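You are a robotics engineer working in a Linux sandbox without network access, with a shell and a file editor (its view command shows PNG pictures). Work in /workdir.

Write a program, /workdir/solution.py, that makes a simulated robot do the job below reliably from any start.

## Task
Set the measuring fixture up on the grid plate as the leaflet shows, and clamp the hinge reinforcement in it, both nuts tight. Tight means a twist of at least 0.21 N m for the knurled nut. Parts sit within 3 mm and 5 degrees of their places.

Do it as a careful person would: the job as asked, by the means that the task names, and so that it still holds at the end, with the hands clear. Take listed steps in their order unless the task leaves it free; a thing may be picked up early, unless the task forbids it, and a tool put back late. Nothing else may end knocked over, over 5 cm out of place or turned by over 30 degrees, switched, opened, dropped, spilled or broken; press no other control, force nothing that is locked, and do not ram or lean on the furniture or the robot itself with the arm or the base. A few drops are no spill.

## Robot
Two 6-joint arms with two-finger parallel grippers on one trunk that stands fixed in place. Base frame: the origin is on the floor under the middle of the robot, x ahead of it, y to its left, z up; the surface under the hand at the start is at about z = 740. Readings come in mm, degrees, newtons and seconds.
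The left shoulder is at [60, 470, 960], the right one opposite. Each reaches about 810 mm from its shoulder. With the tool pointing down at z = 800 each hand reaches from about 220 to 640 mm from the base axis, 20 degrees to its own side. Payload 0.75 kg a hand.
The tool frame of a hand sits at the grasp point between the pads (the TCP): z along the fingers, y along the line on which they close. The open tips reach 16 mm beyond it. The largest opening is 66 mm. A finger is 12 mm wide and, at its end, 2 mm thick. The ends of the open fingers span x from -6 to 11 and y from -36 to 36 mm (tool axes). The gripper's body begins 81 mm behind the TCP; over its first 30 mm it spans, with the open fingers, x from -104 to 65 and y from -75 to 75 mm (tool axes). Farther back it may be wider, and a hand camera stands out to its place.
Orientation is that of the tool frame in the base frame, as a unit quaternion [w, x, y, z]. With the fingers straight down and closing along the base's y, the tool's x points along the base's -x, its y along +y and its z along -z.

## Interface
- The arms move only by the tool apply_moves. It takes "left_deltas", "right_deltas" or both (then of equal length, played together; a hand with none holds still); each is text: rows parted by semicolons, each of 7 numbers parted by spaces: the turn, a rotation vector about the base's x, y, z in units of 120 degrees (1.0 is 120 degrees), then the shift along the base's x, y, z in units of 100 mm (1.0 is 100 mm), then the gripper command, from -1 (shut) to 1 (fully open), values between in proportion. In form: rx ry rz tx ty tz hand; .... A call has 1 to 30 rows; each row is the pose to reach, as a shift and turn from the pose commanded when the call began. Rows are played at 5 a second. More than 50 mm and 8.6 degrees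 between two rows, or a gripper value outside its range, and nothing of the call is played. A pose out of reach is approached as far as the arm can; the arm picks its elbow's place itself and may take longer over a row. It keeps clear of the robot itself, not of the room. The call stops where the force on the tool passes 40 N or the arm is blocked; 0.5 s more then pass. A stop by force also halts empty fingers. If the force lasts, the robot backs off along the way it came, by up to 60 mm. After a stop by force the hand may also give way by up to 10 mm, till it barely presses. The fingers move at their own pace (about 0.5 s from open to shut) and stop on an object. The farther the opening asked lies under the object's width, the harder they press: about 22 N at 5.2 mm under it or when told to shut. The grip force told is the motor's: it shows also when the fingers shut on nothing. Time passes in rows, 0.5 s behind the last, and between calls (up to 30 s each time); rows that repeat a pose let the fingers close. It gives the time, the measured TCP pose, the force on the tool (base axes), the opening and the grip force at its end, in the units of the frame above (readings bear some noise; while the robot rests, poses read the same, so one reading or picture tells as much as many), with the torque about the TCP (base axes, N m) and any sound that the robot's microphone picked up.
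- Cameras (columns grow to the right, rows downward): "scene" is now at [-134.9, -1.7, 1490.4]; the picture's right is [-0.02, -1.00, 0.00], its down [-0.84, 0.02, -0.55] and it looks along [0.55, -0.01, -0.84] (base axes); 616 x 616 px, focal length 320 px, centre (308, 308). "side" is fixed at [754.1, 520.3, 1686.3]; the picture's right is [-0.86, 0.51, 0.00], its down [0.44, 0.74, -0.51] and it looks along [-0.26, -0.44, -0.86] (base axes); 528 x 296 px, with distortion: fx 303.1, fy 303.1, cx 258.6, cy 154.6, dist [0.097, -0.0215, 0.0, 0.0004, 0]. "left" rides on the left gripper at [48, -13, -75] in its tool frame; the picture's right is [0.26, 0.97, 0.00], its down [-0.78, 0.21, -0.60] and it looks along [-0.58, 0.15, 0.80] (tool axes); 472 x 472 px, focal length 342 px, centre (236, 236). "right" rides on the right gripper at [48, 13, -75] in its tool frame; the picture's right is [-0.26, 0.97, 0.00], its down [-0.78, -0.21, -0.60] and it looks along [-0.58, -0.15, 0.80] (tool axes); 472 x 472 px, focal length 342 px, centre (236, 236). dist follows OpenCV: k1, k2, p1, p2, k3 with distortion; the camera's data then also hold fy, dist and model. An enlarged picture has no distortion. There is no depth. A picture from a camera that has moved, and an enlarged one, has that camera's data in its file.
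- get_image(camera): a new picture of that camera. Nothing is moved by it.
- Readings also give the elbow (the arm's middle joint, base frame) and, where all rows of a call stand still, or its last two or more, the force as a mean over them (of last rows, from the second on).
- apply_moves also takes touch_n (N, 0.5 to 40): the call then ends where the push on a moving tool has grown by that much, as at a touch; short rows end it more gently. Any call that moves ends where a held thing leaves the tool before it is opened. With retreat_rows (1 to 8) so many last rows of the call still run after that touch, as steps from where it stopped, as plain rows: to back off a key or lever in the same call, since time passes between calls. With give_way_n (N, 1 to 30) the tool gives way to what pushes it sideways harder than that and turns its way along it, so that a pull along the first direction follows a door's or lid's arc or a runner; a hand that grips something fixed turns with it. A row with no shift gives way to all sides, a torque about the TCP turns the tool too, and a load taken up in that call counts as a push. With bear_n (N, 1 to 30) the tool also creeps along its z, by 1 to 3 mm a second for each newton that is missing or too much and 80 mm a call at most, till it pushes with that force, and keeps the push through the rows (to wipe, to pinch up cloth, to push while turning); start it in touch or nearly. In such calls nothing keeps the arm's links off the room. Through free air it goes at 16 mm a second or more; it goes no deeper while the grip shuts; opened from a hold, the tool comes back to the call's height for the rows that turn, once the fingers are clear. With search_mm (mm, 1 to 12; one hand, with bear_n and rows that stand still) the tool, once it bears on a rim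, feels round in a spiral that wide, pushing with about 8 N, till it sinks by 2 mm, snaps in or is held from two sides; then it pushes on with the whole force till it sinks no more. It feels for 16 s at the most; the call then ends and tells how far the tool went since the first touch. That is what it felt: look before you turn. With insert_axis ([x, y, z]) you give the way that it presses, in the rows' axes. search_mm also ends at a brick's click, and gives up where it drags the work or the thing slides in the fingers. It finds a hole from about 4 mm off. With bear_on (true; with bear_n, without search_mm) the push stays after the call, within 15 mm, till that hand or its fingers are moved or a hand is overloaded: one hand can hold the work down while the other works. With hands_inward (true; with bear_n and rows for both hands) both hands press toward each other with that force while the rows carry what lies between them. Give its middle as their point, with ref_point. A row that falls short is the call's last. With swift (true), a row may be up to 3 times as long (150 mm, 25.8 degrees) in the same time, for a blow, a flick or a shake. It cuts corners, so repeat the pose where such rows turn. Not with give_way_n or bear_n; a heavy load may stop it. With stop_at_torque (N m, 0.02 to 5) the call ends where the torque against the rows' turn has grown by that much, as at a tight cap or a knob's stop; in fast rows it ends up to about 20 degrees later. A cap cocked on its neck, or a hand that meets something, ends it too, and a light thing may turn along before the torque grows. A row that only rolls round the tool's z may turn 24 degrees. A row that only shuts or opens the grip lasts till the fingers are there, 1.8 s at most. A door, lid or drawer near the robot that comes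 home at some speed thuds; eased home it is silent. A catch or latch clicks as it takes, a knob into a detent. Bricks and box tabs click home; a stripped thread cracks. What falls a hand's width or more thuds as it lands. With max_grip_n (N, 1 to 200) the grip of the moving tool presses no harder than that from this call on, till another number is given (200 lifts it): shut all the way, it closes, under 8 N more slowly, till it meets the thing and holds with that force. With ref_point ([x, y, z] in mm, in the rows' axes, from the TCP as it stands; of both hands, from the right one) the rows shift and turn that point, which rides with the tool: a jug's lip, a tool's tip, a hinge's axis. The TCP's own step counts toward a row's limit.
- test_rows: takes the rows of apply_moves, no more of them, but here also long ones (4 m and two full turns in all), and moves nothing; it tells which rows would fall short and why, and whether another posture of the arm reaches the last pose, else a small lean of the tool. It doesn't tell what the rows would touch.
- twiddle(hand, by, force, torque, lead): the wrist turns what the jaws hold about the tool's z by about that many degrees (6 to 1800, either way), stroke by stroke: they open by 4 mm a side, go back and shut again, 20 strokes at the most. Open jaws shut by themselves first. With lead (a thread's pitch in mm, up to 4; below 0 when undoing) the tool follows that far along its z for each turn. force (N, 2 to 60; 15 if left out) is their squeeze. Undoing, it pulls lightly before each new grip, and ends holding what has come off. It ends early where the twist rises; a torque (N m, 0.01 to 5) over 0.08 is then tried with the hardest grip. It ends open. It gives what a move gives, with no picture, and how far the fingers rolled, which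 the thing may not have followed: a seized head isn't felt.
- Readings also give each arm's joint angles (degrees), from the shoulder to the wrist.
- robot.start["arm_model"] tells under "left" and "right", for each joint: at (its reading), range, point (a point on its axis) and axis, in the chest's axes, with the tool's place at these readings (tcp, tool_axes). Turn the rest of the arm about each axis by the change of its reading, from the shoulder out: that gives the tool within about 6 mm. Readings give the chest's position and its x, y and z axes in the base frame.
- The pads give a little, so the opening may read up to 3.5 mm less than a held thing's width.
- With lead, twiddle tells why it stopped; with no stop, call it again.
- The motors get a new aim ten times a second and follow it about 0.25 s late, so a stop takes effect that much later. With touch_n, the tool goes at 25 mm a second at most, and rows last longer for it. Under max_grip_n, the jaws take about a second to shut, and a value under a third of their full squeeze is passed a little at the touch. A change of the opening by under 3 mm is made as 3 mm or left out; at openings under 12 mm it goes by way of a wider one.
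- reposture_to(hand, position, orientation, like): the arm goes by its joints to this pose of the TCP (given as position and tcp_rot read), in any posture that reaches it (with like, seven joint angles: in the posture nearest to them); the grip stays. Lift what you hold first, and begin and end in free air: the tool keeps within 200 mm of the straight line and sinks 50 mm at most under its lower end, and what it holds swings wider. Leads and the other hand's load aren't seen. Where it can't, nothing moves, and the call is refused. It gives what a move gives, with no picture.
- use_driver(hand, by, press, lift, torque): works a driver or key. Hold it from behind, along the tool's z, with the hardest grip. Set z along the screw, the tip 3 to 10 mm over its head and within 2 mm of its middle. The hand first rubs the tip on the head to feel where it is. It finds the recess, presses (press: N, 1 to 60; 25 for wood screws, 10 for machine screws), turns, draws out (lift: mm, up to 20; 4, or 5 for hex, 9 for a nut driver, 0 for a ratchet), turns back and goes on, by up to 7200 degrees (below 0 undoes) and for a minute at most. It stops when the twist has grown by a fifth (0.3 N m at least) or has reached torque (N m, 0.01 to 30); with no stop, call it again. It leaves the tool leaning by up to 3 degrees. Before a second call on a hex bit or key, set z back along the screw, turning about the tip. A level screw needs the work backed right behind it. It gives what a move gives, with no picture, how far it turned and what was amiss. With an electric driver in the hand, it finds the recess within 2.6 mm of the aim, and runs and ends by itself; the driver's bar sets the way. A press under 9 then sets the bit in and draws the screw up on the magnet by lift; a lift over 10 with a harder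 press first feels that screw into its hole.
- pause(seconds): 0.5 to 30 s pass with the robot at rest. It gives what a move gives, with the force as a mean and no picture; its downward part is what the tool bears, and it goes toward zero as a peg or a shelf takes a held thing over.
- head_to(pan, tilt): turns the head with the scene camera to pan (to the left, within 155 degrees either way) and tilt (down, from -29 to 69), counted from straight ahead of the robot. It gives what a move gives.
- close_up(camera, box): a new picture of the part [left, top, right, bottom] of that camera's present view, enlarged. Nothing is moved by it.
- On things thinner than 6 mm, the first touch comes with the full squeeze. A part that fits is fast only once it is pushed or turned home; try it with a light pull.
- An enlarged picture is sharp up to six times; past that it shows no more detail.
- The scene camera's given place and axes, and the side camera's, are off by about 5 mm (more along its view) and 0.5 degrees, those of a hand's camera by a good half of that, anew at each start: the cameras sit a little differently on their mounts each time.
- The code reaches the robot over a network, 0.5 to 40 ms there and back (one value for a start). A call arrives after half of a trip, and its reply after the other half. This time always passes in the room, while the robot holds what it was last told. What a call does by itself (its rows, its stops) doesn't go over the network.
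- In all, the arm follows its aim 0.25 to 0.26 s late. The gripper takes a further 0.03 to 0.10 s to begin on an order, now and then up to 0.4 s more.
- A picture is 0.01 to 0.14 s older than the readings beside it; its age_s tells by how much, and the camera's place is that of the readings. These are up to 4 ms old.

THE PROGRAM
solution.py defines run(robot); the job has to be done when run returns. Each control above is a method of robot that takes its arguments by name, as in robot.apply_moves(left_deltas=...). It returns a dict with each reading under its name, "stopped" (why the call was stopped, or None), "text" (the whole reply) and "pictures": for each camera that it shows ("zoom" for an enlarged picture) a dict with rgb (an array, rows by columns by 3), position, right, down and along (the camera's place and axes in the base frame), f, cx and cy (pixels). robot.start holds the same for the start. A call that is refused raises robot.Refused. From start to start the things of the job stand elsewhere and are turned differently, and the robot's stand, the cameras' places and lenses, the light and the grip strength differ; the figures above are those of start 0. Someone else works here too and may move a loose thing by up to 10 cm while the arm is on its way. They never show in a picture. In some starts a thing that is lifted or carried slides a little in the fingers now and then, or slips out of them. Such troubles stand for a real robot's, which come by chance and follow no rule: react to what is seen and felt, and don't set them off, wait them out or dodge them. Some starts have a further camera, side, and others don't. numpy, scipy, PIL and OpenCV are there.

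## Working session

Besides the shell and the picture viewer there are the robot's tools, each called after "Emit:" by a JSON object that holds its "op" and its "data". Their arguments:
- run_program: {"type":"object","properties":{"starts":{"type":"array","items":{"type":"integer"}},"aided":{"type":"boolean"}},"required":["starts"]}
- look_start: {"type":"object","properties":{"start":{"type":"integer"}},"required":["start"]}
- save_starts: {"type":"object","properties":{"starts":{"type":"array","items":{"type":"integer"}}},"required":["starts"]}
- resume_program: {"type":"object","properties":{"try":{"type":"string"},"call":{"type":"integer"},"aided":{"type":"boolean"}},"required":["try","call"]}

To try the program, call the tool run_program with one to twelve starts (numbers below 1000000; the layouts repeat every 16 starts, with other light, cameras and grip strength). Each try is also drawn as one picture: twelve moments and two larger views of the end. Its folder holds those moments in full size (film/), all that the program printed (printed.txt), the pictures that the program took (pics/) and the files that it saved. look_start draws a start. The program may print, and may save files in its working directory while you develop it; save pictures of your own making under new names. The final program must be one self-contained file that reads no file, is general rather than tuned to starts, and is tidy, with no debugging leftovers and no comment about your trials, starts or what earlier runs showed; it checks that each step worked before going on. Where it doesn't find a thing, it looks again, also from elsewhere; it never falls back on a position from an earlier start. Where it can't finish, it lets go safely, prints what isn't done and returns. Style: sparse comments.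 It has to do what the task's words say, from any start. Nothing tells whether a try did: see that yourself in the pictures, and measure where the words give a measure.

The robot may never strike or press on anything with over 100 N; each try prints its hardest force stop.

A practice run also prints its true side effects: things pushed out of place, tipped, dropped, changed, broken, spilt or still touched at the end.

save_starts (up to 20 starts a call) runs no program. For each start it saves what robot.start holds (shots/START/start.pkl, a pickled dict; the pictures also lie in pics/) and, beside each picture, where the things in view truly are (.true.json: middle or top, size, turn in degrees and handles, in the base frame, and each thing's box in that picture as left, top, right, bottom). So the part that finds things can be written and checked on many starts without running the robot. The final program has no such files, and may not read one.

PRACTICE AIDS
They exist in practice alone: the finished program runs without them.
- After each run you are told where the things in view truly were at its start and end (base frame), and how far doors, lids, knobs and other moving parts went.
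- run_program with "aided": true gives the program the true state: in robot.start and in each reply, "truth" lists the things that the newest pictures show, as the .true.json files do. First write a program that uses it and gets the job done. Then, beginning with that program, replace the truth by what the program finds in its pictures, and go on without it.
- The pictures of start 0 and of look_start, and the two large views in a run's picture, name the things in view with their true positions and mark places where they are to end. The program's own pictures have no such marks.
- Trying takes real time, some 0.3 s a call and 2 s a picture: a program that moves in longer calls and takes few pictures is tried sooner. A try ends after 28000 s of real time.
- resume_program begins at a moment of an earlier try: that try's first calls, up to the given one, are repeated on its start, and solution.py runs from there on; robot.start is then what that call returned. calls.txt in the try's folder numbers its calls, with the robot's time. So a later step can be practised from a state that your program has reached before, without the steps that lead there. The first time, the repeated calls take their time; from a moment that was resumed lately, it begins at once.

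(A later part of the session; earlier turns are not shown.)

```bash
cd /workdir && cat src/d_shapes.py src/g_plan.py
```

```text
# ---------------------------------------------------------------- the shapes of things

def circle(radius, centre=(0, 0, 0), count=24, start=0.0, end=360.0):
    a = np.radians(np.linspace(start, end, count + 1))
    return np.column_stack([radius * np.cos(a), radius * np.sin(a), 0 * a]) + centre


def box(xs, ys, zs):
    return np.array(list(itertools.product(xs, ys, zs)), float)


def loop(*corners):
    return np.array(corners + corners[:1], float)


def along(line, step):
    """Evenly spaced points on a polyline, and its direction at each."""
    ends = np.r_[0, np.cumsum(norm(np.diff(line, axis=0)))]
    count = max(1, round(ends[-1] / step))
    at = (np.arange(count) + 0.5) * ends[-1] / count
    points = np.column_stack([np.interp(at, ends, column) for column in line.T])
    return points, unit(np.diff(line, axis=0))[np.searchsorted(ends, at) - 1]


class Solid:
    """The convex hull of some corners."""

    def __init__(self, corners, colour="grey"):
        hull = ConvexHull(corners)
        planes = np.unique(hull.equations.round(4), axis=0)
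        self.normals, self.offsets = planes[:, :3].T, planes[:, 3]
        self.corners, self.colour = hull.points[hull.vertices], colour
        self.facets = hull.points[hull.simplices]

    def distance(self, points):
        return (points @ self.normals + self.offsets).max(-1)

    def blocks(self, points, eye, grow):
        start = points @ self.normals + self.offsets - grow
        slope = eye @ self.normals + self.offsets - grow - start
        crossing = -start / np.where(abs(slope) < 1e-9, 1e-9, slope)
        return np.where(slope < 0, crossing, 0).max(1).clip(0) < np.where(slope >= 0, crossing, 1).min(1)

    def skin(self, step):
        """Points all over its surface, about step apart."""
        points = []
        for facet in self.facets:
            n = int(np.ceil(2 * norm(facet - np.roll(facet, 1, 0)).max() / step))
            i, j = np.triu_indices(n + 1)
            points.append(np.column_stack([i, j - i, n - j]) @ facet / n)
        points = np.vstack(points)
        points = points[np.argsort(-((points @ self.normals + self.offsets) > -0.01).sum(1), kind="stable")]
        return points[np.unique(np.floor(points / step), axis=0, return_index=True)[1]]


class Shape:
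    """Convex solids with the lines that show on them; bores are (mouth, way out), holes take pegs."""

    def __init__(self, name, solids, lines=(), step=1.5, bores=(), holes=()):
        self.name, self.solids, self.step = name, solids, step
        self.bores, self.holes = bores, np.reshape(holes, (-1, 3))
        self.corners = np.vstack([solid.corners for solid in solids])
        self.middle = (self.corners.min(0) + self.corners.max(0)) / 2
        self.size = norm(self.corners - self.middle).max()
        self.height = self.corners[:, 2].max()
        self.lines = [along(line, step) for line in lines]
        skins = [solid.skin(3 * step) for solid in solids]
        self.skin = np.vstack(skins)
        self.patches = np.vstack([0.85 * skin + 0.15 * skin.mean(0) for skin in skins])
        self.colours = np.repeat([solid.colour for solid in solids], [len(skin) for skin in skins])

    def edges(self, eye):
        """Points on its edges, their directions, and how far each can be trusted."""
        return [(points, runs, np.ones(len(points))) for points, runs in self.lines]

    def distance(self, points):
        return np.min([solid.distance(points) for solid in self.solids], axis=0)

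    def blocks(self, points, eye, grow=-0.2):
        return np.any([solid.blocks(points, eye, grow) for solid in self.solids], axis=0)


class Turned(Shape):
    """A body of revolution: pieces of (colour, [(radius, height), ...]), bores of (radius, height), a ball."""

    def __init__(self, name, pieces, bores=(), ball=None):
        solids = [Solid(np.vstack([circle(r, UP * z)[1:] for r, z in profile]), colour) for colour, profile in pieces]
        if ball:
            solids.append(Solid(np.vstack([circle(ball[0] * np.cos(a), UP * (ball[1] + ball[0] * np.sin(a)), 12)[1:]
                                           for a in np.radians(np.linspace(-80, 80, 9))]), "white"))
        super().__init__(name, solids, [circle(r, UP * z, 48) for r, z in bores], 1.0,
                         [(UP * z, UP if z else -UP) for _, z in bores])
        self.ball, self.flanks, self.rims = ball, [], []
        for _, profile in pieces:
            self.flanks += [pair for pair in zip(profile, profile[1:]) if pair[1][1] - pair[0][1] > 1.2]
            runs = unit(np.diff([(0, profile[0][1]), *profile, (0, profile[-1][1])], axis=0))
            for (r, z), pair in zip(profile, zip(runs, runs[1:])):
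                points, tangents = along(circle(r, UP * z, 48), self.step)
                faces = [unit(points * [1, 1, 0]) * dz - UP * dr for dr, dz in pair]
                self.rims.append((points, tangents, faces, 0.7 if pair[0] @ pair[1] < 0.3 else 0.15))

    def edges(self, eye):
        lines = []
        for (r0, z0), (r1, z1) in self.flanks:
            cosine = (r0 + (r1 - r0) * (eye[2] - z0) / (z1 - z0)) / np.hypot(eye[0], eye[1])
            for side in (1, -1) if abs(cosine) < 1 else ():
                out = rz(heading(eye) + side * np.degrees(np.arccos(cosine)))[:, 0]
                lines.append(np.array([out * r0 + UP * z0, out * r1 + UP * z1]))
        if self.ball:
            radius, to_eye = self.ball[0], eye - UP * self.ball[1]
            sine = radius / norm(to_eye)
            rim = circle(radius * np.sqrt(1 - sine ** 2), UP * radius * sine, 48)
            lines.append(rim @ between(UP, unit(to_eye)).T + UP * self.ball[1])
        edges = [(points, runs, np.ones(len(points))) for points, runs in (along(line, self.step) for line in lines)]
        for points, runs, faces, crease in self.rims:
            shown = sum(((eye - points) * face).sum(1) > 0 for face in faces)
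            edges.append((points[shown > 0], runs[shown > 0], np.where(shown == 1, 1.0, crease)[shown > 0]))
        return edges + [(points, runs, 0.6 * trust) for points, runs, trust in super().edges(eye)]


def drum(radius, low, high, below=0.0, above=0.0):
    """The profile of a cylinder with chamfered ends."""
    return ([(radius - below, low)] * (below > 0) + [(radius, low + below), (radius, high - above)]
            + [(radius - above, high)] * (above > 0))


def column(name, colour, top):
    return Turned(name, [("grey", drum(5, 0, 14, 1.5)), (colour, drum(11, 14, top, 0, 0.8))], [(4.8, top)])


def sleeve(name, colour, radius, top, chamfer):
    return Turned(name, [(colour, drum(radius, 0, top, chamfer, chamfer))], [(4.8, top), (4.8, 0)])


def clamp_finger():
    """Its hole is on the z axis, and it points along -x."""
    rims = [np.vstack([circle(11, UP * z, 12, -90, 90), circle(11, (-46, 0, z), 12, 90, 270), [[0, -11, z]]])
            for z in (0, 10)]
    return Shape("clamp finger", [Solid(np.vstack(rims), "orange")], rims + [circle(4.5, UP * z) for z in (0, 10)],
                 bores=[(UP * 10, UP), (UP * 0, -UP)])


def hinge_reinforcement():
    """In the plate's axes when it is in place; z counts from the underside of its low part."""
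    bends = [(100, 0), (-25, 0), (-45, 20), (-100, 20)]
    solids = [Solid([(x, y, z + dz) for x in xs for y, z in pair for dz in (0, top)])
              for pair in zip(bends, bends[1:]) for xs, top in (((-43, 43), 2), ((-43, -41), 10))]
    block = [np.vstack([circle(3, (9 * a, 6 + 19 * b, z), 3, start, start + 90)
                        for a, b, start in ((1, 1, 0), (-1, 1, 90), (-1, -1, 180), (1, -1, 270))] + [[[12, 25, z]]])
             for z in (2, 18)]
    lines = [np.array([(x, y, z + dz) for y, z in bends], float) for x, dz in ((43, 0), (43, 2), (-43, 0), (-43, 10))]
    lines += [np.array([(-43, y, z + dz), (43, y, z + dz)], float) for y, z in bends[::3] for dz in (0, 2)]
    slot = np.vstack([circle(5.3, (-25, -73.5, 22), 12, 0, 180), circle(5.3, (-25, -76.5, 22), 12, 180, 360)])
    lines += block + [slot, circle(5.3, (-25, 75, 2))] + [circle(3.8, (0, y, 18)) for y in (-5, 17)]
    return Shape("hinge reinforcement", solids + [Solid(np.vstack(block), "dark")], lines, 2.0)


def rack(name, xs, ys, border):
    corners = box((-border[0], border[0]), (-border[1], border[1]), (0, 22))
    lines = [loop(*corners[[k, k + 2, k + 6, k + 4]]) for k in (0, 1)]
    holes = box(xs, ys, (22,))
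    return Shape(name, [Solid(corners, "black")], lines + [circle(5.8, hole) for hole in holes], 3.0, holes=holes)


GOLD, BLUE = column("gold column", "gold", 44), column("blue column", "blue", 64)
PAD = Turned("rest pad", [("red", drum(4, 0, 10, 1.5)), ("red", drum(9, 10, 20, 0, 0.8))])
PIN = Turned("locating pin", [("grey", drum(4, 0, 10, 1.5)), ("grey", drum(9, 10, 20)),
                              ("grey", [(5, 20), (5, 23), (1.5, 33)])])
SPHERE = Turned("reference sphere", [("black", drum(5, 0, 14, 1.5)), ("black", drum(9, 14, 32, 0, 1)),
                                     ("black", drum(4, 32, 48))], ball=(12.5, 59))
BLACK_SPACER, WHITE_SPACER = sleeve("black spacer", "black", 10, 42, 0.5), sleeve("white spacer", "white", 10, 62, 0.5)
NUT = Turned("knurled nut", [("brass", drum(9, 0, 4)), ("brass", drum(14, 4, 15.7))], [(5, 15.7), (5, 0)])
FINGER, HINGE = clamp_finger(), hinge_reinforcement()
RACKS = {rack("wide rack", (-30, 30), (-60, 0, 60), (55, 85)): (60, 300),
         rack("narrow rack", (0,), (-75, -25, 25, 75), (20, 95)): (-70, 300)}
LEAFLET = Shape("leaflet", [Solid(np.vstack([box((-3, 160), (-210, 210), (0,)), box((148,), (-210, 210), (260,))]), "white")],
                [loop((-3, -210, 0), (-3, 210, 0), (148, 210, 260), (148, -210, 260))], 8.0)
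PARTS = {GOLD: 2, BLUE: 2, PAD: 2, PIN: 2, BLACK_SPACER: 1, WHITE_SPACER: 1, HINGE: 1, FINGER: 2, NUT: 2, SPHERE: 2}
PEGS = {GOLD: 14, BLUE: 14, SPHERE: 14, PAD: 10, PIN: 10}
REVERSIBLE = (BLACK_SPACER, WHITE_SPACER, FINGER)
STUDS = {"left": GRID[3, 1] + UP * 62, "right": GRID[3, 4] + UP * 82}
PLATE = Shape("plate", [Solid(box((-100, 100), (-150, 150), (-20, 0))), Solid(box((-11, 11), (-172, 172), (-20, -8)))],
              step=30.0, holes=HOLES)
STUD = Turned("stud", [("grey", [(4, -82), (4, 0)])])
JAW = Shape("jaw", [Solid(np.vstack([box((x0, x1), (0, thick), (z,)) for z, x0, x1, thick in (
    (16, -2, 7, 2.5), (-10, -11, 14, 12), (-52, -27, 27, 22), (-72, -22, 22, 22))]))], step=1.7)
PALM = {hand: Shape("palm", [Solid(box((-23, 23), (-75, 75), (-97, -72))), Solid(box((-42, 18), (-38, 38), (-140, -97))),
                             Solid(box((-112, -42), (-24, 24), (-140, -92))),
                             Solid(CAMERA[hand](box((-8.5, 8.5), (-8.5, 8.5), (-17, 0)))),
                             Solid(box((-24, 24), (-24, 24), (-230, -140)))], step=3.6) for hand in SIDE}


@dataclass(eq=False)
class Thing:
    shape: Shape
    pose: Pose
    score: float = 1.0
    placed: bool = False

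    @property
    def middle(self):
        return self.pose(self.shape.middle)

    def distance(self, points):
        return self.shape.distance(self.pose.local(points))


def jaws(tool, gap):
    mirror = np.diag([1.0, -1, 1])
    return [Thing(JAW, tool * Pose([0, gap / 2, 0])), Thing(JAW, tool * Pose([0, -gap / 2, 0], mirror))]


# ---------------------------------------------------------------- keeping clear

HOVER = 60.0
JAW_PLAY = 12.0
SWEEP = {hand: Shape("sweep", [Solid(np.vstack([solid.corners, solid.corners - UP * HOVER])) for solid in palm.solids[:4]],
                     step=4.0) for hand, palm in PALM.items()}


def hand_bodies(hand, tool, gap, palms=PALM):
    return jaws(tool, gap) + [Thing(palms[hand], tool)]


class Obstacles:
    def __init__(self, things):
        self.bulky = [thing for thing in things if thing.shape.step >= 3]
        self.points = np.vstack([thing.pose(thing.shape.skin) for thing in things if thing.shape.step < 3] + [UP])

    def clearance(self, bodies, least=25.0, table=True):
        """The least gap between the bodies and these things, if it is under least."""
        for body in bodies:
            skin = body.pose(body.shape.skin)
            low, high = skin.min(0) - least, skin.max(0) + least
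            near = self.points[((self.points > low) & (self.points < high)).all(1)]
            gaps = [body.distance(near).min()] if len(near) else []
            gaps += [thing.distance(skin).min() for thing in self.bulky
                     if thing.distance(body.middle) < body.shape.size + least]
            least = min([least] + gaps + [skin[:, 2].min() - TABLE] * table)
            if least < 0:
                break
        return least


def route(arm, goal, things, load=None):
    """Joint angles that take the hand, and what it holds, clear of the things to the goal."""
    hand, calibration, obstacles = arm.hand, arm.rig.calibration, Obstacles(things)

    def room(q):
        tool = calibration.tool(hand, q)
        bodies = hand_bodies(hand, tool, arm.gap) + ([Thing(load.shape, tool * load.pose)] if load else [])
        return tool.p, obstacles.clearance(bodies)

    ends, checked = [room(arm.q), room(goal)], {}

    def clear(a, b):
        key = (a.tobytes(), b.tobytes())
        if key not in checked:
            checked[key] = all(gap >= min(20, *(own - 1.5 + 0.15 * norm(at - end) for end, own in ends))
                               for at, gap in map(room, joint_line(hand, a, b, 14)))
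        return checked[key]

    def detours(q):
        tool = calibration.tool(hand, q)
        back = unit((SHOULDER[hand] - tool.p) * [1, 1, 0])
        vias = [(rise + pull, arm.joints(tool.shifted(UP * rise + back * pull)))
                for rise, pull in ((30, 4), (60, 10), (100, 20), (60, 60), (150, 40), (110, 130), (220, 100), (170, 220))]
        return [(0, q)] + [via for via in vias if via[1] is not None]

    for (_, first), (_, second) in sorted(itertools.product(detours(arm.q), detours(goal)), key=lambda p: p[0][0] + p[1][0]):
        legs = [(a, b) for a, b in ((arm.q, first), (second, goal), (first, second)) if a is not b]
        if all(clear(*leg) for leg in legs):
            stops = [arm.q, first, second, goal]
            return [q for a, b in zip(stops, stops[1:]) if a is not b for q in joint_line(hand, a, b) + [b]]
    raise Trouble("no clear way for the %s hand" % hand)


# ---------------------------------------------------------------- ways to hold a part

PAD_FACE = Solid(np.vstack([box((-2, 7), (-1, 1), (15,)), box((-9, 13), (-1, 1), (-12,))]))
EXTREMES = np.vstack([box((-2, 7), (-13, 13), (16,)), box((-112,), (-24, 24), (-92,)), box((-23, 23), (-75, 75), (-72,)),
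                      box((56,), (-12, 12), (-69,)), box((65,), (-12, 12), (-82,))])


@dataclass(eq=False)
class Hold:
    tool: Pose
    width: float
    cost: float


def handles(shape):
    """Where the jaws can close: their turn about z, the width, the middle plane's touching points, anchors, cost."""
    def barrel(width, low, high, cost=0.0):
        anchors = [high - 2, high - 5] if high - low < 12 else [high - 5, high - 13, (low + high) / 2 - 3]
        return 0, width, box((0,), (0,), np.arange(low + 0.5, high)), box((0,), (0,), anchors), cost

    if shape is FINGER:
        return [(0, 22, box(np.arange(-45.5, 0), (0,), np.arange(0.5, 10)), box((-38, -24, -10), (0,), (6.5, 9)), 0)]
    if shape is HINGE:
        return [(90, 24, box((0,), np.arange(-12.5, 25), np.arange(2.5, 17)), box((0,), (-5, 4, 15), (10, 14)), 0),
                (0, 44, box(np.arange(-8.5, 9), (6,), np.arange(2.5, 17)), box((0,), (6,), (10, 14)), 0.3)]
    if shape is SPHERE:
        return [barrel(18, 14, 31), (0, 25, box((-3, 3), (0,), (56, 62)), box((0,), (0,), (59,)), 0.3)]
    return [barrel(*{GOLD: (22, 14, 43), BLUE: (22, 14, 63), PAD: (18, 10, 19.5), PIN: (18, 10, 20), NUT: (28, 4, 15.5),
                     BLACK_SPACER: (20, 1, 41), WHITE_SPACER: (20, 1, 61)}[shape])]


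@functools.cache
def holds_of(shape):
    """Holds in the part's frame, each to be tried at the spins about its z that go with the shape."""
    holds, tilts = [], range(-180, 180, 5) if shape is not HINGE else range(-60, 61, 5)
    for yaw, width, face, anchors, cost in handles(shape):
        for tilt, anchor, depth in itertools.product(tilts, anchors, (3, 9, 13)):
            R = tool_axes(yaw, tilt)
            tool = Pose(anchor - R @ [2.5, 0, depth], R)
            if abs(tilt) <= 60 and anchor[2] == anchors[:, 2].max() and np.ptp(face[:, 2]) > 7:
                tool = tool.raised(max(0, face[:, 2].min() + 2 - tool(EXTREMES[:4])[:, 2].min()))
            touching = face[PAD_FACE.distance(tool.local(face)) < 0]
            span = 3.5 * norm(touching.std(0)) if len(touching) > 2 else 0
            skin = shape.skin[abs(tool.local(shape.skin)[:, 1]) > width / 2 + 0.3]
            bodies = [(jaw, skin) for jaw in jaws(tool, width) + jaws(tool, width + JAW_PLAY) if len(skin)]
            bodies += [(Thing(palm, tool), shape.skin) for palm in PALM.values()]
            if span >= 5 and all(body.distance(points).min() > 1.5 for body, points in bodies):
                lever = norm(np.cross(anchor - shape.middle, UP)) / 30
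                holds.append(Hold(tool, width, cost + (6 / span) ** 2 + (depth / 25) ** 2 + lever ** 2))
    return holds


def spins_of(shape):
    return np.array([rz(spin) for spin in (range(0, 360, 10) if isinstance(shape, Turned) else (0, 180))])


# ---------------------------------------------------------------- planning a part's way


@dataclass(eq=False)
class Stop:
    """A place where a part can rest; it comes free of it when raised by depth."""
    pose: Pose
    depth: float = 0.0
    toll: float = 0.0
    seats: tuple = ()


@dataclass(eq=False)
class Leg:
    hand: str
    hold: Hold
    pick: Pose
    place: Pose
    start: Stop
    stop: Stop


class Planner:
    """Finds the cheapest chain of picks and placings, checking clearances only where they matter."""

    def __init__(self, rig, part, things, holds=None):
        self.rig, self.shape = rig, part.shape
        self.things = [thing for thing in things if thing is not part]
        self.holds, self.spins = holds or holds_of(part.shape), spins_of(part.shape)
        self.R = self.spins @ np.array([hold.tool.R for hold in self.holds])[:, None]
        self.p = np.einsum("sij,hj->hsi", self.spins, [hold.tool.p for hold in self.holds])
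        self.hold_costs = np.array([hold.cost for hold in self.holds])
        self.costs, self.least, self.confirmed, self.surroundings = {}, {}, set(), {}

    def rate(self, stop):
        """Lower bounds on the cost of each hand, hold and spin at a stop."""
        if stop not in self.costs:
            down = -self.R[..., 2] @ stop.pose.R[2]
            sideways = abs(self.R[..., 1] @ stop.pose.R[2])
            able = (down > 0.45) & (sideways < 0.45)
            R, p = stop.pose.R @ self.R[able], stop.pose(self.p[able])
            floor = stop.pose(self.shape.corners)[:, 2].min() + (stop.depth if self.shape in PEGS else 0)
            height = (R[:, 2] @ EXTREMES.T)[:, :4].min(1) + p[:, 2] - floor
            fixed = 2.2 * (1 - down[able]) + 8 * sideways[able] ** 2 + (np.maximum(3.5 - height, 0) / 2.5) ** 2
            fixed[(height < 1.3) | ((R[:, 2] @ EXTREMES.T).min(1) + p[:, 2] < TABLE + 1.3)] = np.inf
            self.costs[stop] = np.full((2, *able.shape), np.inf, np.float32)
            for k, hand in enumerate(SIDE):
                self.costs[stop][k][able] = fixed + strain(ik(hand, p, R))
            self.least[stop] = self.costs[stop].min(2)
        return self.least[stop]

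    def approach(self, stop, hand, tool, width):
        """The cost of the tight spots at this pose, and the pose from which the open hand best comes in."""
        arm = self.rig.arms[hand]
        if arm.joints(tool) is None or arm.joints(tool.raised(stop.depth + 10)) is None:
            return np.inf, None
        if stop not in self.surroundings:
            near = [thing for thing in self.things if thing.distance(stop.pose.p) < 330]
            seats = [thing for thing in near if thing in stop.seats or thing.shape is PLATE]
            self.surroundings[stop] = Obstacles(seats), Obstacles([thing for thing in near if thing not in seats])
        seats, others = self.surroundings[stop]
        best = np.inf, None
        for cost, palms, hover in ((0.7, PALM, tool.raised(0.8 * HOVER)), (0, SWEEP, tool * Pose(-UP * HOVER))):
            bodies = hand_bodies(hand, tool, width + JAW_PLAY, palms)
            gap = others.clearance(bodies, 8, table=False)
            if gap < 2 or seats.clearance(bodies[:2], 2) < 1 or seats.clearance(bodies[2:], 4) < 3:
                break
            if cost + (8 - gap) ** 2 / 12 < best[0] and arm.joints(hover) is not None:
                best = cost + (8 - gap) ** 2 / 12, hover
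        return best

    def tool(self, stop, k, h):
        spin = self.costs[stop][k, h].argmin()
        return stop.pose * Pose(self.p[h, spin], self.R[h, spin]), spin

    def confirm(self, stop, k, h):
        """Checks the best spin of a hold; True if that was done before."""
        tool, spin = self.tool(stop, k, h)
        if (stop, k, h, spin) in self.confirmed:
            return True
        self.confirmed.add((stop, k, h, spin))
        self.costs[stop][k, h, spin] += self.approach(stop, list(SIDE)[k], tool, self.holds[h].width)[0]
        self.least[stop][k, h] = self.costs[stop][k, h].min()
        return False

    def cheapest(self, start, stations, goals, most):
        """The best chain by the bounds as they stand: its cost and its (from, hand, hold, to)."""
        stops = stations + goals
        table, tolls = np.array([self.rate(stop).ravel() for stop in stops]), np.array([stop.toll for stop in stops])
        own, best, steps = np.tile(self.hold_costs, 2), (np.inf, None), []
        holding, sources = self.rate(start).ravel() + own, None
        for _ in range(most):
            totals = table + holding
            chosen, arrive = totals.argmin(1), totals.min(1) + tolls
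            steps.append((chosen, sources))
            goal = len(stations) + arrive[len(stations):].argmin()
            if arrive[goal] < best[0]:
                best = arrive[goal], (len(steps), goal)
            if not stations:
                break
            leaving = table[:len(stations)] + arrive[:len(stations), None]
            holding, sources = leaving.min(0) + own, leaving.argmin(0)
        chain, (count, at) = [], best[1] or (0, 0)
        for chosen, sources in steps[:count][::-1]:
            source = None if sources is None else sources[chosen[at]]
            chain.insert(0, (start if source is None else stops[source], *divmod(chosen[at], len(self.holds)), stops[at]))
            at = source
        return best[0], chain

    def search(self, start, stations, goals, limit=np.inf, patience=5000):
        """The cost and the legs of the best way that costs less than the limit."""
        for _ in range(patience // 10):
            cost, chain = self.cheapest(start, stations, goals, 4)
            if not cost < limit:
                break
            if all([self.confirm(stop, k, h) for a, k, h, b in chain for stop in (a, b)]):
                return cost, [Leg(list(SIDE)[k], self.holds[h], self.tool(a, k, h)[0], self.tool(b, k, h)[0], a, b)
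                              for a, k, h, b in chain]
            for a, k, h, b in chain:
                for stop in (a, b):
                    for _ in range(10):
                        if not np.isfinite(self.least[stop][k, h]) or self.confirm(stop, k, h):
                            break
        return np.inf, None


def free_spots(shape, things, count):
    """Well spread places on the table with room for a part and a hand around it."""
    spots = box(np.arange(280, 700, 25), np.arange(-500, 501, 25), (TABLE + 10,))
    room = np.min([thing.distance(spots) for thing in things], axis=0) - shape.size
    room = np.minimum(room, spots[:, 0] - 235 - shape.size)
    reach = np.array([norm(spots[:, :2] - shoulder[:2]) for shoulder in SHOULDER.values()])
    merit = np.minimum(room, 55) - 0.3 * np.maximum(reach.max(0) - 560, 0).clip(0, 100) - 0.3 * abs(reach.min(0) - 480)
    chosen = []
    for k in np.argsort(-merit):
        if room[k] > (12 if shape is not HINGE else -35) and all(norm(spots[k] - spot) > 70 for spot in chosen):
            chosen.append(spots[k])
    return chosen[:count]


def stations_for(part, things, plate):
    """Places where a part may be put down to be taken anew."""
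    shape, others = part.shape, [thing for thing in things if thing is not part]
    stops, kept = [], np.vstack([*RINGS.values(), GRID[3, [1, 4]]])
    for hole in HOLES if shape in PEGS else ():
        if norm(kept - hole).min() > 1:
            stops.append(Stop(plate * Pose(hole - UP * PEGS[shape]), PEGS[shape], 4.0))
    if isinstance(shape, Turned):
        ways = [(np.eye(3), 4.0)] * (shape not in PEGS) + [(rz(yaw) @ lying(shape), 6.0) for yaw in range(0, 360, 30)]
    else:
        ways = [(rz(yaw), 4.0) for yaw in range(0, 360, 15)]
    for spot in free_spots(shape, others, 3 if isinstance(shape, Turned) else 5):
        stops += [Stop(resting(shape, R, spot, TABLE), 0, toll) for R, toll in ways]
    obstacles = Obstacles([thing for thing in others if thing.shape is not PLATE or shape not in PEGS])
    return [stop for stop in stops if all(
        obstacles.clearance([Thing(shape, stop.pose.raised(rise))], 9, table=False) > 8 for rise in (0, 30))]


def plan(rig, part, things, start, goals):
    """The cost and the legs that take a part from its stop to one of the goals."""
    planner = Planner(rig, part, things)
    direct = planner.search(start, [], goals)
    if direct[0] < 7.5:
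        return direct
    stations = stations_for(part, things, rig.calibration.plate)
    return min(direct, planner.search(start, stations, goals, direct[0]), key=lambda way: way[0])
```

```bash
cd /workdir && cat src/h_cell.py src/i_work.py dev/x8.py dev/rec.py dev/lib.py dev/build.py
```

```text
# ---------------------------------------------------------------- what stands where

PARK = {hand: ik(hand, np.array([250, 520 * side, 1020]), tool_axes(15 * side, 0)) for hand, side in SIDE.items()}


def looking(hand, target, distance, azimuth, elevation, roll=0):
    """The tool's pose at which the hand's camera looks at a target."""
    axes = rz(azimuth) @ ry(elevation) @ np.array([[0.0, 0, 1], [1, 0, 0], [0, 1, 0]]) @ rz(roll)
    return Pose(target - distance * axes[:, 2], axes) * CAMERA[hand].inv()


def calibration_postures(hand, plate, count=9):
    """Postures as unlike as can be, all with a good view of the plate; the safest comes first."""
    options = []
    for distance, swing, elevation, roll in itertools.product((200, 260, 330), (-45, 0, 45), (35, 55, 75), (-70, 0, 70)):
        pose = looking(hand, plate([-15, 30 * SIDE[hand], 0]), distance, azimuth_from(hand, plate.p) + swing, elevation, roll)
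        q = ik(hand, pose.p, pose.R)
        if within_limits(q) and q[2] > 50 and q[4] > 18 and pose(EXTREMES)[:, 2].min() > 875 and pose.p[0] < plate.p[0] + 60:
            options.append((elevation - 0.2 * (abs(roll) + abs(swing)) + 0.01 * distance, q))
    Q = np.array([q for _, q in sorted(options, key=lambda option: -option[0])])
    chosen = [0]
    while len(chosen) < min(count, len(Q)):
        chosen.append(int(np.argmax(norm((Q[:, None] - Q[chosen]) * [3, 2, 2, 1, 1.5, 1]).min(1))))
    order = [chosen.pop(0)]
    while chosen:
        order.append(chosen.pop(int(np.argmin(norm(Q[chosen] - Q[order[-1]])))))
    return Q[order]


def best_view(views, point):
    return max(views, key=lambda view: min(*view.project(point), *(view.size - view.project(point))) / view.f)


class Cell:
    """The things on the table, kept up to date by looking."""

    def __init__(self, robot):
        self.rig, self.things, self.colours = Rig(robot), [], {}
        self.arms = self.rig.arms

    @property
    def plate(self):
        return self.rig.calibration.plate

    def others(self, *left_out):
        return [thing for thing in self.things if thing not in left_out]

    def go(self, arm, q, load=None, without=()):
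        if arm.follow(route(arm, q, self.others(*without), load)):
            raise Trouble("the %s arm was stopped on its way" % arm.hand)

    def park(self):
        for hand, arm in self.arms.items():
            if abs(arm.q - PARK[hand]).max() > 4:
                self.go(arm, PARK[hand])

    def close_up(self, camera, points, margin):
        view = self.rig.close_up(camera, points, margin)
        view.grey, view.table = self.colours[camera]
        return view

    def find_plate(self):
        for pan, tilt in ((0, 50), (0, 44), (12, 50), (-12, 50)):
            self.rig.call("head_to", pan=pan, tilt=tilt)
            self.rig.lenses["scene"] = self.rig.picture("scene")
            view = self.rig.close_up("scene", box((390, 670), (-330, 330), (PLATE_TOP,)), 0)
            plate = match_grid(view, np.array([530, 0, PLATE_TOP]), np.arange(-10, 11, 2), 220, 21)[0]
            if plate is not None and self.aim_scene(plate):
                return plate
        raise Trouble("the plate was not found")

    def aim_scene(self, plate):
        """Takes the scene camera's true place and colours from the plate."""
        view = self.rig.close_up("scene", plate(HOLES), 40)
        if sight_plate(view, plate, 40) is None:
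            return False
        self.rig.lenses["scene"].pose = view.pose
        self.colours["scene"] = plate_tone(view, plate), table_tone(view, plate)
        return True

    def set_fixtures(self):
        plate = self.plate
        view = self.close_up("scene", plate(box((100, 480), (-330, 330), (-20, 200))), 0)
        self.things = [Thing(PLATE, plate, placed=True), *(Thing(STUD, plate * Pose(top), placed=True) for top in STUDS.values()),
                       locate(LEAFLET, plate * Pose([200, 0, -20]), view, 160, np.arange(-14, 15))]

    def calibrate(self, arm):
        calibration, colours = self.rig.calibration, []
        for q in calibration_postures(arm.hand, self.plate):
            self.go(arm, q)
            view = self.rig.picture(arm.hand)
            holes = sight_plate(view, self.plate, 70 if len(colours) < 3 else 15)
            if holes is not None and holes.sum() >= 8:
                calibration.add(arm.hand, arm.q, view, holes)
                calibration.solve()
                colours.append((plate_tone(view, self.plate), table_tone(view, self.plate)))
        if len(colours) < 4:
            raise Trouble("the %s camera does not see the plate" % arm.hand)
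        self.colours[arm.hand] = np.median(colours, axis=0)
        self.park()

    def prepare(self):
        for hand, arm in self.arms.items():
            arm.anchor(PARK[hand])
        self.rig.calibration.plate = self.find_plate()
        self.set_fixtures()
        for arm in self.arms.values():
            self.calibrate(arm)
        self.aim_scene(self.plate)
        self.set_fixtures()
        view = self.close_up("scene", self.plate(box((-220, 250), (150, 520), (0,))), 0)
        for shape, xy in RACKS.items():
            rough = locate(shape, self.plate * Pose([*xy, -20]), view, 120, np.arange(-30, 31, 3))
            self.things.append(locate(shape, rough.pose, view, 6, np.arange(-3, 4)))
        self.survey()

    def missing(self):
        return [shape for shape, count in PARTS.items() for _ in range(count - sum(t.shape is shape for t in self.things))]

    def tiles(self):
        return [self.close_up("scene", box((x - 155, x + 155), (y - 160, y + 160), (750,)), 25)
                for x in (330, 640) for y in (-480, -160, 160, 480)]

    def gone(self, thing, view, hiding=()):
        """Whether the view shows that a thing is no longer in its place."""
        known = self.others(thing) + list(hiding)
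        if share_shown(thing, view, [other for other in known if other.distance(thing.middle) < 400]) < 0.5:
            return False
        seen = judge(thing.shape, thing.pose, view, known)
        return seen.score < 0.22 or norm(seen.middle - thing.middle) > 9

    def survey(self):
        """Looks over the whole table from the head, and finds what is missing or has moved."""
        views = self.tiles()
        for thing in list(self.things):
            view = best_view(views, thing.middle)
            if thing.shape in PARTS and self.gone(thing, view):
                trace("gone", thing.shape.name, thing.middle)  # dev
                self.things.remove(thing)
        found = discover(views, self.missing(), self.things)
        trace("found", len(found), [(t.shape.name, t.middle, round(t.pose.lean)) for t in found if len(found) < 5])  # dev
        self.things += found

    def refresh(self):
        """Parks the arms and makes sure that all is where it is believed to be."""
        self.park()
        views = [self.close_up("scene", box((260, 800), (y - 230, y + 230), (750,)), 0) for y in (-400, 0, 400)]
        if self.missing() or any(self.gone(thing, best_view(views, thing.middle))
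                                 for thing in self.things if thing.shape in PARTS):
            self.survey()


# ---------------------------------------------------------------- taking and placing

PINCH = np.array([2.5, 0, 8])
PROBES = np.vstack([np.zeros((2, 3)), circle(1.2, count=6)[[0, 3, 1, 4, 2, 5]], circle(2.3, count=8)[1:]])


def upright_like(pose, shape, like):
    """The same pose of a turned part, spun about its own axis to be nearest to another."""
    if not isinstance(shape, Turned):
        return pose
    return Pose(pose.p, between(like.R[:, 2], pose.R[:, 2]) @ like.R)


class Worker:
    """One hand's work with one part."""

    def __init__(self, cell, hand, part):
        self.cell, self.rig, self.arm, self.hand = cell, cell.rig, cell.arms[hand], hand
        self.part, self.shape, self.load = part, part.shape, None

    def own_jaws(self):
        return jaws(self.arm.tool, self.arm.gap)

    def look_at_part(self, reach=20):
        """Finds the part from close by; False if it is not as it was thought to be."""
        part, shape = self.part, self.shape
        view = self.cell.close_up(self.hand, part.pose(shape.corners), reach + 2)
        known = [thing for thing in self.cell.others(part) if thing.distance(part.middle) < 150] + self.own_jaws()
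        pose = slide(shape, part.pose, chip(view, part.middle, shape.size + reach, 1.6), reach, known)[1]
        seen = judge(shape, pose, view, known, (5, 5, 1, 0.5, 0.5, 5))
        trace("hover", seen.middle - part.middle, wrap(seen.pose.yaw - part.pose.yaw), seen.score, view=view, things=[seen])  # dev
        if seen.score < 0.4:
            return False
        part.pose = upright_like(seen.pose, shape, part.pose)
        return True

    def way_in(self, stop, tool, width):
        """The shift from the tool's place at a stop to where the open hand comes from."""
        hover = Planner(self.rig, self.part, self.cell.things).approach(stop, self.hand, tool, width)[1]
        return (hover or tool.raised(0.8 * HOVER)).p - tool.p

    def pick(self, leg):
        arm, part = self.arm, self.part
        relative, way = part.pose.inv() * leg.pick, self.way_in(leg.start, leg.pick, leg.hold.width)
        self.cell.go(arm, arm.joints(leg.pick.shifted(way)))
        if not self.look_at_part():
            raise Trouble("the %s is not where it was" % self.shape.name)
        grasp = part.pose * relative
        arm.opening = min(OPEN, leg.hold.width + JAW_PLAY)
        arm.glide(grasp.shifted(0.7 * way))
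        arm.glide(grasp.shifted(5 * unit(way)), 8)
        arm.creep(PINCH, grasp(PINCH), -unit(way))
        before = arm.tool
        arm.grip(0)
        trace("grasp", grasp.local(before.p), arm.gap, arm.squeeze)  # dev
        if abs(arm.gap + 1.2 - leg.hold.width) > 3.5:
            raise Trouble("the %s was missed" % self.shape.name)
        held = before.inv() * part.pose
        self.load = Thing(self.shape, held.shifted([0, (leg.hold.tool.inv().p - held.p)[1], 0]))
        arm.glide(arm.tool.raised(leg.start.depth + 8), 4)
        arm.glide(arm.tool.raised(22))
        self.look_in_hand()

    def look_in_hand(self):
        tool, shape = self.arm.tool, self.shape
        pose = tool * self.load.pose
        view = self.cell.close_up(self.hand, pose(shape.corners), 8)
        hiding = self.own_jaws() + [thing for thing in self.cell.others(self.part) if thing.distance(tool.p) < 90]
        pivot = pose.local(tool(PINCH))
        pose = slide(shape, pose, chip(view, pose(shape.middle), shape.size + 8, 3), 4, hiding, level=False)[1]
        pose, score, _ = refine(shape, pose, [chip(view, pose(shape.middle), shape.size + 4, 9)], (1.5, 1, 1.5, 1, 5, 1),
                                hiding, tool * self.load.pose, tool.R, pivot)
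        held = upright_like(tool.inv() * pose, shape, self.load.pose)
        trace("in hand", score, held(pivot) - self.load.pose(pivot), turn_of(held.R @ self.load.pose.R.T),  # dev
              view=view, things=[Thing(shape, pose)])  # dev
        if score < 0.3:
            raise Trouble("the %s is not in the hand" % shape.name)
        self.load.pose = held

    def holding_at(self, pose):
        """The tool's pose that brings the load to a pose."""
        return pose * self.load.pose.inv()

    def offset(self, goal):
        return goal.inv() * self.arm.tool * self.load.pose

    def enter(self, goal, depth):
        """Feels the load into its hole, or over its stud or pins."""
        arm = self.arm
        for probe in PROBES:
            arm.glide(self.holding_at(goal.shifted(probe).raised(depth + 8)), 6)
            left, lead = arm.creep(self.load.pose.p, goal.p + probe + UP * (depth - 4), -UP, 3.5)
            trace("enter", probe, self.offset(goal).p - UP * depth, self.offset(goal).lean, lead)  # dev
            if left < 1.3:
                return
            arm.glide(self.holding_at(goal.raised(depth + 14)), 6)
            self.look_in_hand()
        raise Trouble("the %s does not go in" % self.shape.name)

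    def lower(self, goal):
        """Takes the load straight down until it bears."""
        arm = self.arm
        height = (arm.tool * self.load.pose).p[2] - goal.p[2]
        arm.shift(-UP * max(height - 1, 0))
        _, lead = arm.creep(self.load.pose.p, goal.p - 3 * UP, -UP, 2.5, 0)
        trace("home", self.offset(goal).p, self.offset(goal).lean, lead, arm.force)  # dev
        arm.shift(UP * lead)

    def carry(self, goal, depth):
        self.cell.go(self.arm, self.arm.joints(self.holding_at(goal.raised(depth + 16))), self.load, [self.part])
        self.look_in_hand()

    def release(self, stop, width):
        self.part.pose, self.load = upright_like(stop.pose, self.shape, self.arm.tool * self.load.pose), None
        self.arm.grip(width + JAW_PLAY)
        self.withdraw(stop, width)

    def withdraw(self, stop, width):
        self.arm.glide(self.arm.tool.shifted(self.way_in(stop, self.arm.tool, width)), 10)

    def place(self, leg):
        stop = leg.stop
        goal = upright_like(stop.pose, self.shape, leg.place * self.load.pose)
        self.carry(goal, stop.depth)
        if stop.depth:
            self.enter(goal, stop.depth)
        else:
            self.arm.glide(self.holding_at(goal.raised(3)), 6)
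        self.lower(goal)
        self.release(stop, leg.hold.width)
        self.look_at_part(4)


# ---------------------------------------------------------------- running a nut down its stud

PITCH = 1.25


class NutRunner(Worker):
    def swing(self, seat, hold, height):
        """The nut's turns, falling, through which the hand can follow it in this hold."""
        arm, obstacles = self.arm, Obstacles([t for t in self.cell.others(self.part) if t.distance(seat.p) < 330])
        centre = azimuth_from(self.hand, seat.p) - heading(-hold.R[:, 0])

        def free(angle):
            for rise in {0, height}:
                tool = Pose(seat.p + UP * rise, rz(angle)) * hold
                q = arm.joints(tool)
                if q is None or q[2] < 56 or strain(q) > 2.5 or obstacles.clearance(hand_bodies(self.hand, tool, 44), 3) < 1.5:
                    return False
            return True

        sides = [list(itertools.takewhile(free, centre + way * np.arange(0, 61, 6))) for way in (1, -1)]
        return sides[0][::-1] + sides[1][1:]

    def along(self, seat, hold, angles, height, pitch):
        poses = [Pose(seat.p + UP * (height + pitch * (angle - angles[0]) / 360), rz(angle)) * hold for angle in angles]
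        return [self.arm.joints(pose) for pose in poses]

    def twist(self, seat):
        return self.arm.moment[2] + np.cross(self.arm.tool.p - seat.p, self.arm.force)[2] / 1000

    def place(self, leg):
        arm, seat, height = self.arm, leg.stop.pose, leg.stop.depth
        hold = self.load.pose.inv()
        angles = self.swing(seat, hold, height)
        trace("swing", np.array(angles))  # dev
        goal = Pose(seat.p, rz(angles[0]))
        self.carry(goal, height)
        checkpoint(self)  # dev
        self.start(seat, angles, height)

    def start(self, seat, angles, height):
        arm, goal = self.arm, Pose(seat.p, rz(angles[0]))
        arm.glide(self.holding_at(goal.raised(height + 8)), 6)
        left, lead = arm.creep(self.load.pose.p, goal.p + UP * (height - 4), -UP, 3.0)
        trace("on stud", self.offset(goal).p - UP * height, self.offset(goal).lean, lead, arm.force)  # dev
        self.look_in_hand()
        stopped = arm.follow(self.along(seat, self.load.pose.inv(), angles, self.offset(goal).p[2] - 2, PITCH))
        trace("turned", self.offset(seat).p - UP * height, self.offset(goal).lean, self.twist(seat), arm.force, stopped)  # dev
        self.look_in_hand()
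        arm.glide(arm.tool.raised(4), 2)
        trace("pulled", self.offset(seat).p - UP * height, arm.force)  # dev
        self.look_in_hand()
        raise Trouble("stop here")
_G=[(GOLD,(25,75,-14),14),(GOLD,(-25,75,-14),14),(BLUE,(25,-75,-14),14),(BLUE,(-25,-75,-14),14),(PAD,(25,75,20),10),(PAD,(25,-75,40),10),(PIN,(-25,75,20),10),(PIN,(-25,-75,40),10),
(BLACK_SPACER,(75,75,0),62),(WHITE_SPACER,(75,-75,0),82),(HINGE,(0,0,40),14),(FINGER,(75,75,42),20),(FINGER,(75,-75,62),20),(NUT,(75,75,52),10),(NUT,(75,-75,72),10),(SPHERE,(-75,125,-14),14),(SPHERE,(-75,-125,-14),14)]
def job(cell):
    for sh,at,depth in _G:
        goal=Stop(cell.plate*Pose(at),depth)
        if any(t.placed and t.shape is sh and norm(t.pose.p-goal.pose.p)<4 for t in cell.things): continue
        for attempt in range(5):
            cell.refresh(); things=cell.things; checkpoint(cell)
            goal.seats=tuple(t for t in things if t.placed and (t.distance(goal.pose.p)<3 or (sh in(FINGER,NUT) and t.shape in (HINGE,FINGER))))
            legs=None
            for part in sorted([t for t in things if t.shape is sh and not t.placed],key=lambda t:-t.pose.p[1]*np.sign(at[1])):
                cost,legs=plan(cell.rig,part,things,Stop(part.pose,PEGS[sh] if in_hole(sh,part.pose) else 0),[goal])
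                if legs: break
            if not legs: raise Trouble('no plan for '+sh.name)
            leg=legs[0]; w=(NutRunner if sh is NUT and leg.stop is goal else Worker)(cell,leg.hand,part)
            trace('=====',sh.name,cost,[(l.hand,round(float(np.degrees(np.arccos(-l.place.R[2,2]))*np.sign(-l.place.R[2,0])))) for l in legs],leg.hold.tool.p,leg.hold.width)
            try: w.pick(leg); w.place(leg)
            except Trouble as e:
                trace('TROUBLE',str(e))
                if w.load and w.arm.gap>10: raise
                w.arm.grip(50); w.arm.glide(w.arm.tool.raised(30)); continue
            if leg.stop is goal: part.placed=True; part.pose=goal.pose; break
        else: raise Trouble('gave up')
def run(robot):
    robot=Recorder(robot); cell=Cell(robot); t0=_tm.time()
    try:
        cell.prepare(); trace('missing',[s.name for s in cell.missing()]); job(cell)
    except Exception as e:
        trace(_tb.format_exc()[-500:]); print(repr(e))
import pickle as _pk, time as _tm, traceback as _tb
np.set_printoptions(precision=2, suppress=True, linewidth=200)
_REC=[]
class _Pk(_pk.Pickler):
    def persistent_id(s,o):
        if isinstance(o,Pose): return ('Pose',o.p.tolist(),o.R.tolist())
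def _fmt(x):
    if isinstance(x,(float,np.floating)): return '%.2f'%x
    if isinstance(x,np.ndarray): return '['+' '.join(('%.1f' if abs(v)>=.095 and abs(v)<100 else '%.0f' if abs(v)>=100 else '%.2f')%v for v in x.ravel())+']'
    if isinstance(x,(list,tuple)): return '('+' '.join(_fmt(v) for v in x)+')'
    return str(x)
def trace(*items,view=None,things=()):
    r=_REC[0]; line='%d %.0fs '%(r.n,r.t)+' '.join(_fmt(i) for i in items)
    r.txt.write(line+'\n'); r.txt.flush()
    if view is not None:
        d={k:v for k,v in view.__dict__.items() if k!='rgb'}; d['jpg']=cv2.imencode('.jpg',np.ascontiguousarray(view.rgb),[1,95])[1]
        r.note('view',line,d,[(t.shape.name,t.pose) for t in things])
class Recorder:
    def __init__(s, robot):
        s._r=robot; s.start=robot.start; s.Refused=robot.Refused; s.f=open('log.pkl','wb'); s.txt=open('trace.txt','w'); s.n=0; s.t=0; s.last=robot.start; s.real=0
        _REC[:]=[s]
    def note(s,*item):
        _Pk(s.f).dump(item); s.f.flush()
    def __getattr__(s,name):
        f=getattr(s._r,name)
        def g(**kw):
            t=_tm.time(); r=f(**kw); s.real+=_tm.time()-t; s.n+=1; s.t=r.get('t',s.t)
            if 'left_position' in r: s.last=r
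            s.reply=r
            s.note(name,kw,{k:v for k,v in r.items() if k!='pictures'},s.n)
            if r.get('stopped'): trace('STOP',r['stopped'])
            txt=r.get('text','')
            for ln in txt.splitlines():
                if 'sound' in ln.lower() or 'heard' in ln.lower(): trace('SOUND',ln[:150])
            return r
        return g
_SHAPES={s.name:s for s in [*PARTS,*RACKS,PLATE,STUD,LEAFLET]}
class _Ck(_pk.Pickler):
    def persistent_id(s,o):
        if isinstance(o,Shape): return ('shape',o.name)
        if isinstance(o,Recorder): return ('robot',)
        if isinstance(o,type) and o.__module__==Pose.__module__: return ('class',o.__name__)
        if isinstance(o,np.ndarray) and o.dtype==np.uint8 and o.size>1e4: return ('rgb',)
    def reducer_override(s,o):
        if not isinstance(o,type) and type(o).__module__==Pose.__module__ and hasattr(o,'__dict__') and not callable(o) or isinstance(o,Pose):
            return (object.__new__,(type(o),),o.__dict__)
        return NotImplemented
class _Rk(_pk.Unpickler):
    def persistent_load(s,i): return {'shape':lambda:_SHAPES[i[1]],'robot':lambda:_REC[0],'class':lambda:globals()[i[1]],'rgb':lambda:None}[i[0]]()
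def checkpoint(obj):
    n=_REC[0].n; _Ck(open('ck%d.pkl'%n,'wb')).dump(obj); trace('ck',n)
def restore(run,n):
    _REC[0].n=n; return _Rk(open('/workdir/runs/%s/ck%d.pkl'%(run,n),'rb')).load()
import glob,os,pickle,sys
_here=os.path.dirname(os.path.abspath(__file__))
exec(compile(''.join(open(f).read() for f in sorted(glob.glob(_here+'/../src/*.py'))),'all_src','exec'))
np.set_printoptions(precision=2, suppress=True, linewidth=200)
def save(name,rgb): cv2.imwrite('/workdir/tmp/'+name,np.ascontiguousarray(rgb[...,::-1]))
def grid(ims,cols):
    h=max(i.shape[0] for i in ims);w=max(i.shape[1] for i in ims)
    M=np.zeros((((len(ims)+cols-1)//cols)*h,cols*w,3),np.uint8)
    for k,i in enumerate(ims): M[k//cols*h:k//cols*h+i.shape[0],k%cols*w:k%cols*w+i.shape[1]]=i
    return M
def load(d):
    f=open(('/workdir/runs/' if '/' not in d else '')+d+'/log.pkl','rb'); L=[]
    while True:
        try: L.append(_Un(f).load())
        except (EOFError,pickle.UnpicklingError): return L
def mkview(d):
    v=View.__new__(View); v.__dict__.update(d); return v
class _Un(pickle.Unpickler):
    def persistent_load(s,i): return Pose(i[1],np.array(i[2]))
def rect(v,o,ex,ey,w,h,s=8,step=5,gam=.7):
    xs=np.arange(w[0]*s,w[1]*s)/s; ys=np.arange(h[1]*s,h[0]*s,-1)/s
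    P=o+xs[None,:,None]*ex+ys[:,None,None]*ey
    im=sample(v.rgb,v.project(P)); im=(255*(im/255.)**gam).astype(np.uint8).copy()
    for x in range(int(np.ceil(w[0]/step))*step,int(w[1]),step):
        c=int((x-w[0])*s); im[::4,c]=(255,255,0); cv2.putText(im,str(x),(c+1,im.shape[0]-3),0,.33,(255,0,0),1)
    for y in range(int(np.ceil(h[0]/step))*step,int(h[1]),step):
        r=min(int((h[1]-y)*s),im.shape[0]-1); im[r,::4]=(255,255,0); cv2.putText(im,str(y),(0,r-2),0,.33,(255,0,0),1)
    return im
def side(v,X,w,h,s=8,step=5):
    d=np.r_[X[:2]-v.pose.p[:2],0]; d/=norm(d); return rect(v,np.r_[X[:2],0],np.cross(d,UP),UP,w,h,s,step)
def top(v,X,zz,w,h,s=8,yaw=0,step=5): return rect(v,np.r_[X[:2],zz],rz(yaw)@[0,-1,0],rz(yaw)@[1,0,0],w,h,s,step)
def survey_data(d):
    """calibration, scene views by name, hand views of parts, truth"""
    d=glob.glob('/workdir/runs/00[67]_start%s'%d)[0]
    vals,pp,pR,sp,sR=pickle.load(open('/workdir/tmp/cal9.pkl','rb'))[d]
    cal=Calibration(Pose(pp,pR)); cal.values=vals; S={}; H=[]; T=None
    for l in load(d):
        if l[0]!='view': continue
        v=mkview(l[2])
        if isinstance(l[1],str):
            v.pose=Pose(sp,sR); S.setdefault(l[1],[]).append(v); T=T or l[3]
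        else:
            v.pose=cal.tool(l[1][1],l[1][2])*cal.mount(l[1][1]); v.info=l[1]; v.tool=cal.tool(l[1][1],l[1][2]); H.append(v)
    return cal,S,H,T
LAY=[0,1,2,4,7,9,10,11,12,13,14,15]
KIND={'gold':GOLD,'blue':BLUE,'pad':PAD,'pin':PIN,'sphere':SPHERE,'black':BLACK_SPACER,'white':WHITE_SPACER,'nut':NUT,'finger':FINGER,'hinge':HINGE}
def kind(name): return [v for k,v in KIND.items() if k in name][0]
def overlay(v,things,size=400,hiding=(),flip=True,gam=.75):
    k=size/max(v.size); im=cv2.resize((255*(np.clip(v.rgb,0,255)/255.)**gam).astype(np.uint8),None,fx=k,fy=k,interpolation=cv2.INTER_CUBIC)
    for t in things:
        for u in outline(t.shape,t.pose,v,hiding)[1]: cv2.circle(im,tuple(int(x) for x in np.round(((u+.5)*k-.5)*8)),5,(255,0,255),-1,cv2.LINE_AA,3)
    return np.ascontiguousarray(im[::-1,::-1] if flip else im)
def label(im,s): cv2.putText(im,s,(3,14),0,.45,(0,0,0),3); cv2.putText(im,s,(3,14),0,.45,(255,255,0),1); return im
SH={s.name:s for s in [*PARTS,*RACKS,PLATE,STUD,LEAFLET]}
class FakeArm(Arm):
    def __init__(s,rig,hand): s.rig,s.hand=rig,hand; p=Pose([250,520*SIDE[hand],1020],tool_axes(15*SIDE[hand],0)); s.q=ik(hand,p.p,p.R); s.gap=66
class FakeRig:
    def __init__(s,plate): s.calibration=Calibration(plate); s.arms={h:FakeArm(s,h) for h in SIDE}
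def layout(L):
    things=[Thing(SH[n],Pose(p,R),placed=pl) for n,p,R,pl in pickle.load(open('/workdir/tmp/layouts.pkl','rb'))[L]]
    return FakeRig(things[0].pose),things
def tilt_of(p): return round(float(np.degrees(np.arccos(-p.R[2,2]))*np.sign(-p.R[2,0])))
def scatter(xs,ys,cols,xr,yr,size=260,title=''):
    im=np.full((size,size,3),255,np.uint8); f=lambda x,y:(int((x-xr[0])/(xr[1]-xr[0])*size),int((yr[1]-y)/(yr[1]-yr[0])*size))
    cv2.line(im,f(xr[0],0),f(xr[1],0),(150,)*3); cv2.line(im,f(0,yr[0]),f(0,yr[1]),(150,)*3); cv2.line(im,f(0,0),f(xr[1],xr[1]),(200,)*3); cv2.rectangle(im,(0,0),(size-1,size-1),(0,0,0))
    for x,y,c in zip(xs,ys,cols): cv2.circle(im,f(x,y),2,c,-1)
    return label(im,title)
class _Rk(pickle.Unpickler):
    def persistent_load(s,i): return {'shape':lambda:SH[i[1]],'robot':lambda:None,'class':lambda:globals()[i[1]],'rgb':lambda:None}[i[0]]()
def ck(run,n=None):
    if n is None: n=max(int(f.split('ck')[-1][:-4]) for f in glob.glob('/workdir/runs/%s/ck*.pkl'%run))
    return _Rk(open('/workdir/runs/%s/ck%d.pkl'%(run,n),'rb')).load()
def trace(*a,**k): pass
def checkpoint(*a): pass
def tool_at(run,n,hand,cell): return cell.rig.calibration.tool(hand,read_joints([l for l in load(run) if l[0]=='apply_moves' and l[3]<=n][-1][2],hand))
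"""build.py [exp files...]: concatenates src (+ dev extras) into solution.py"""
import sys,glob
s=''.join(open(f).read() for f in sorted(glob.glob('/workdir/src/*.py')))
for f in sys.argv[1:]: s+='\n\n'+open('/workdir/dev/'+f).read()
open('/workdir/solution.py','w').write(s); compile(s,'solution.py','exec'); print(len(s.splitlines()),'lines')
```

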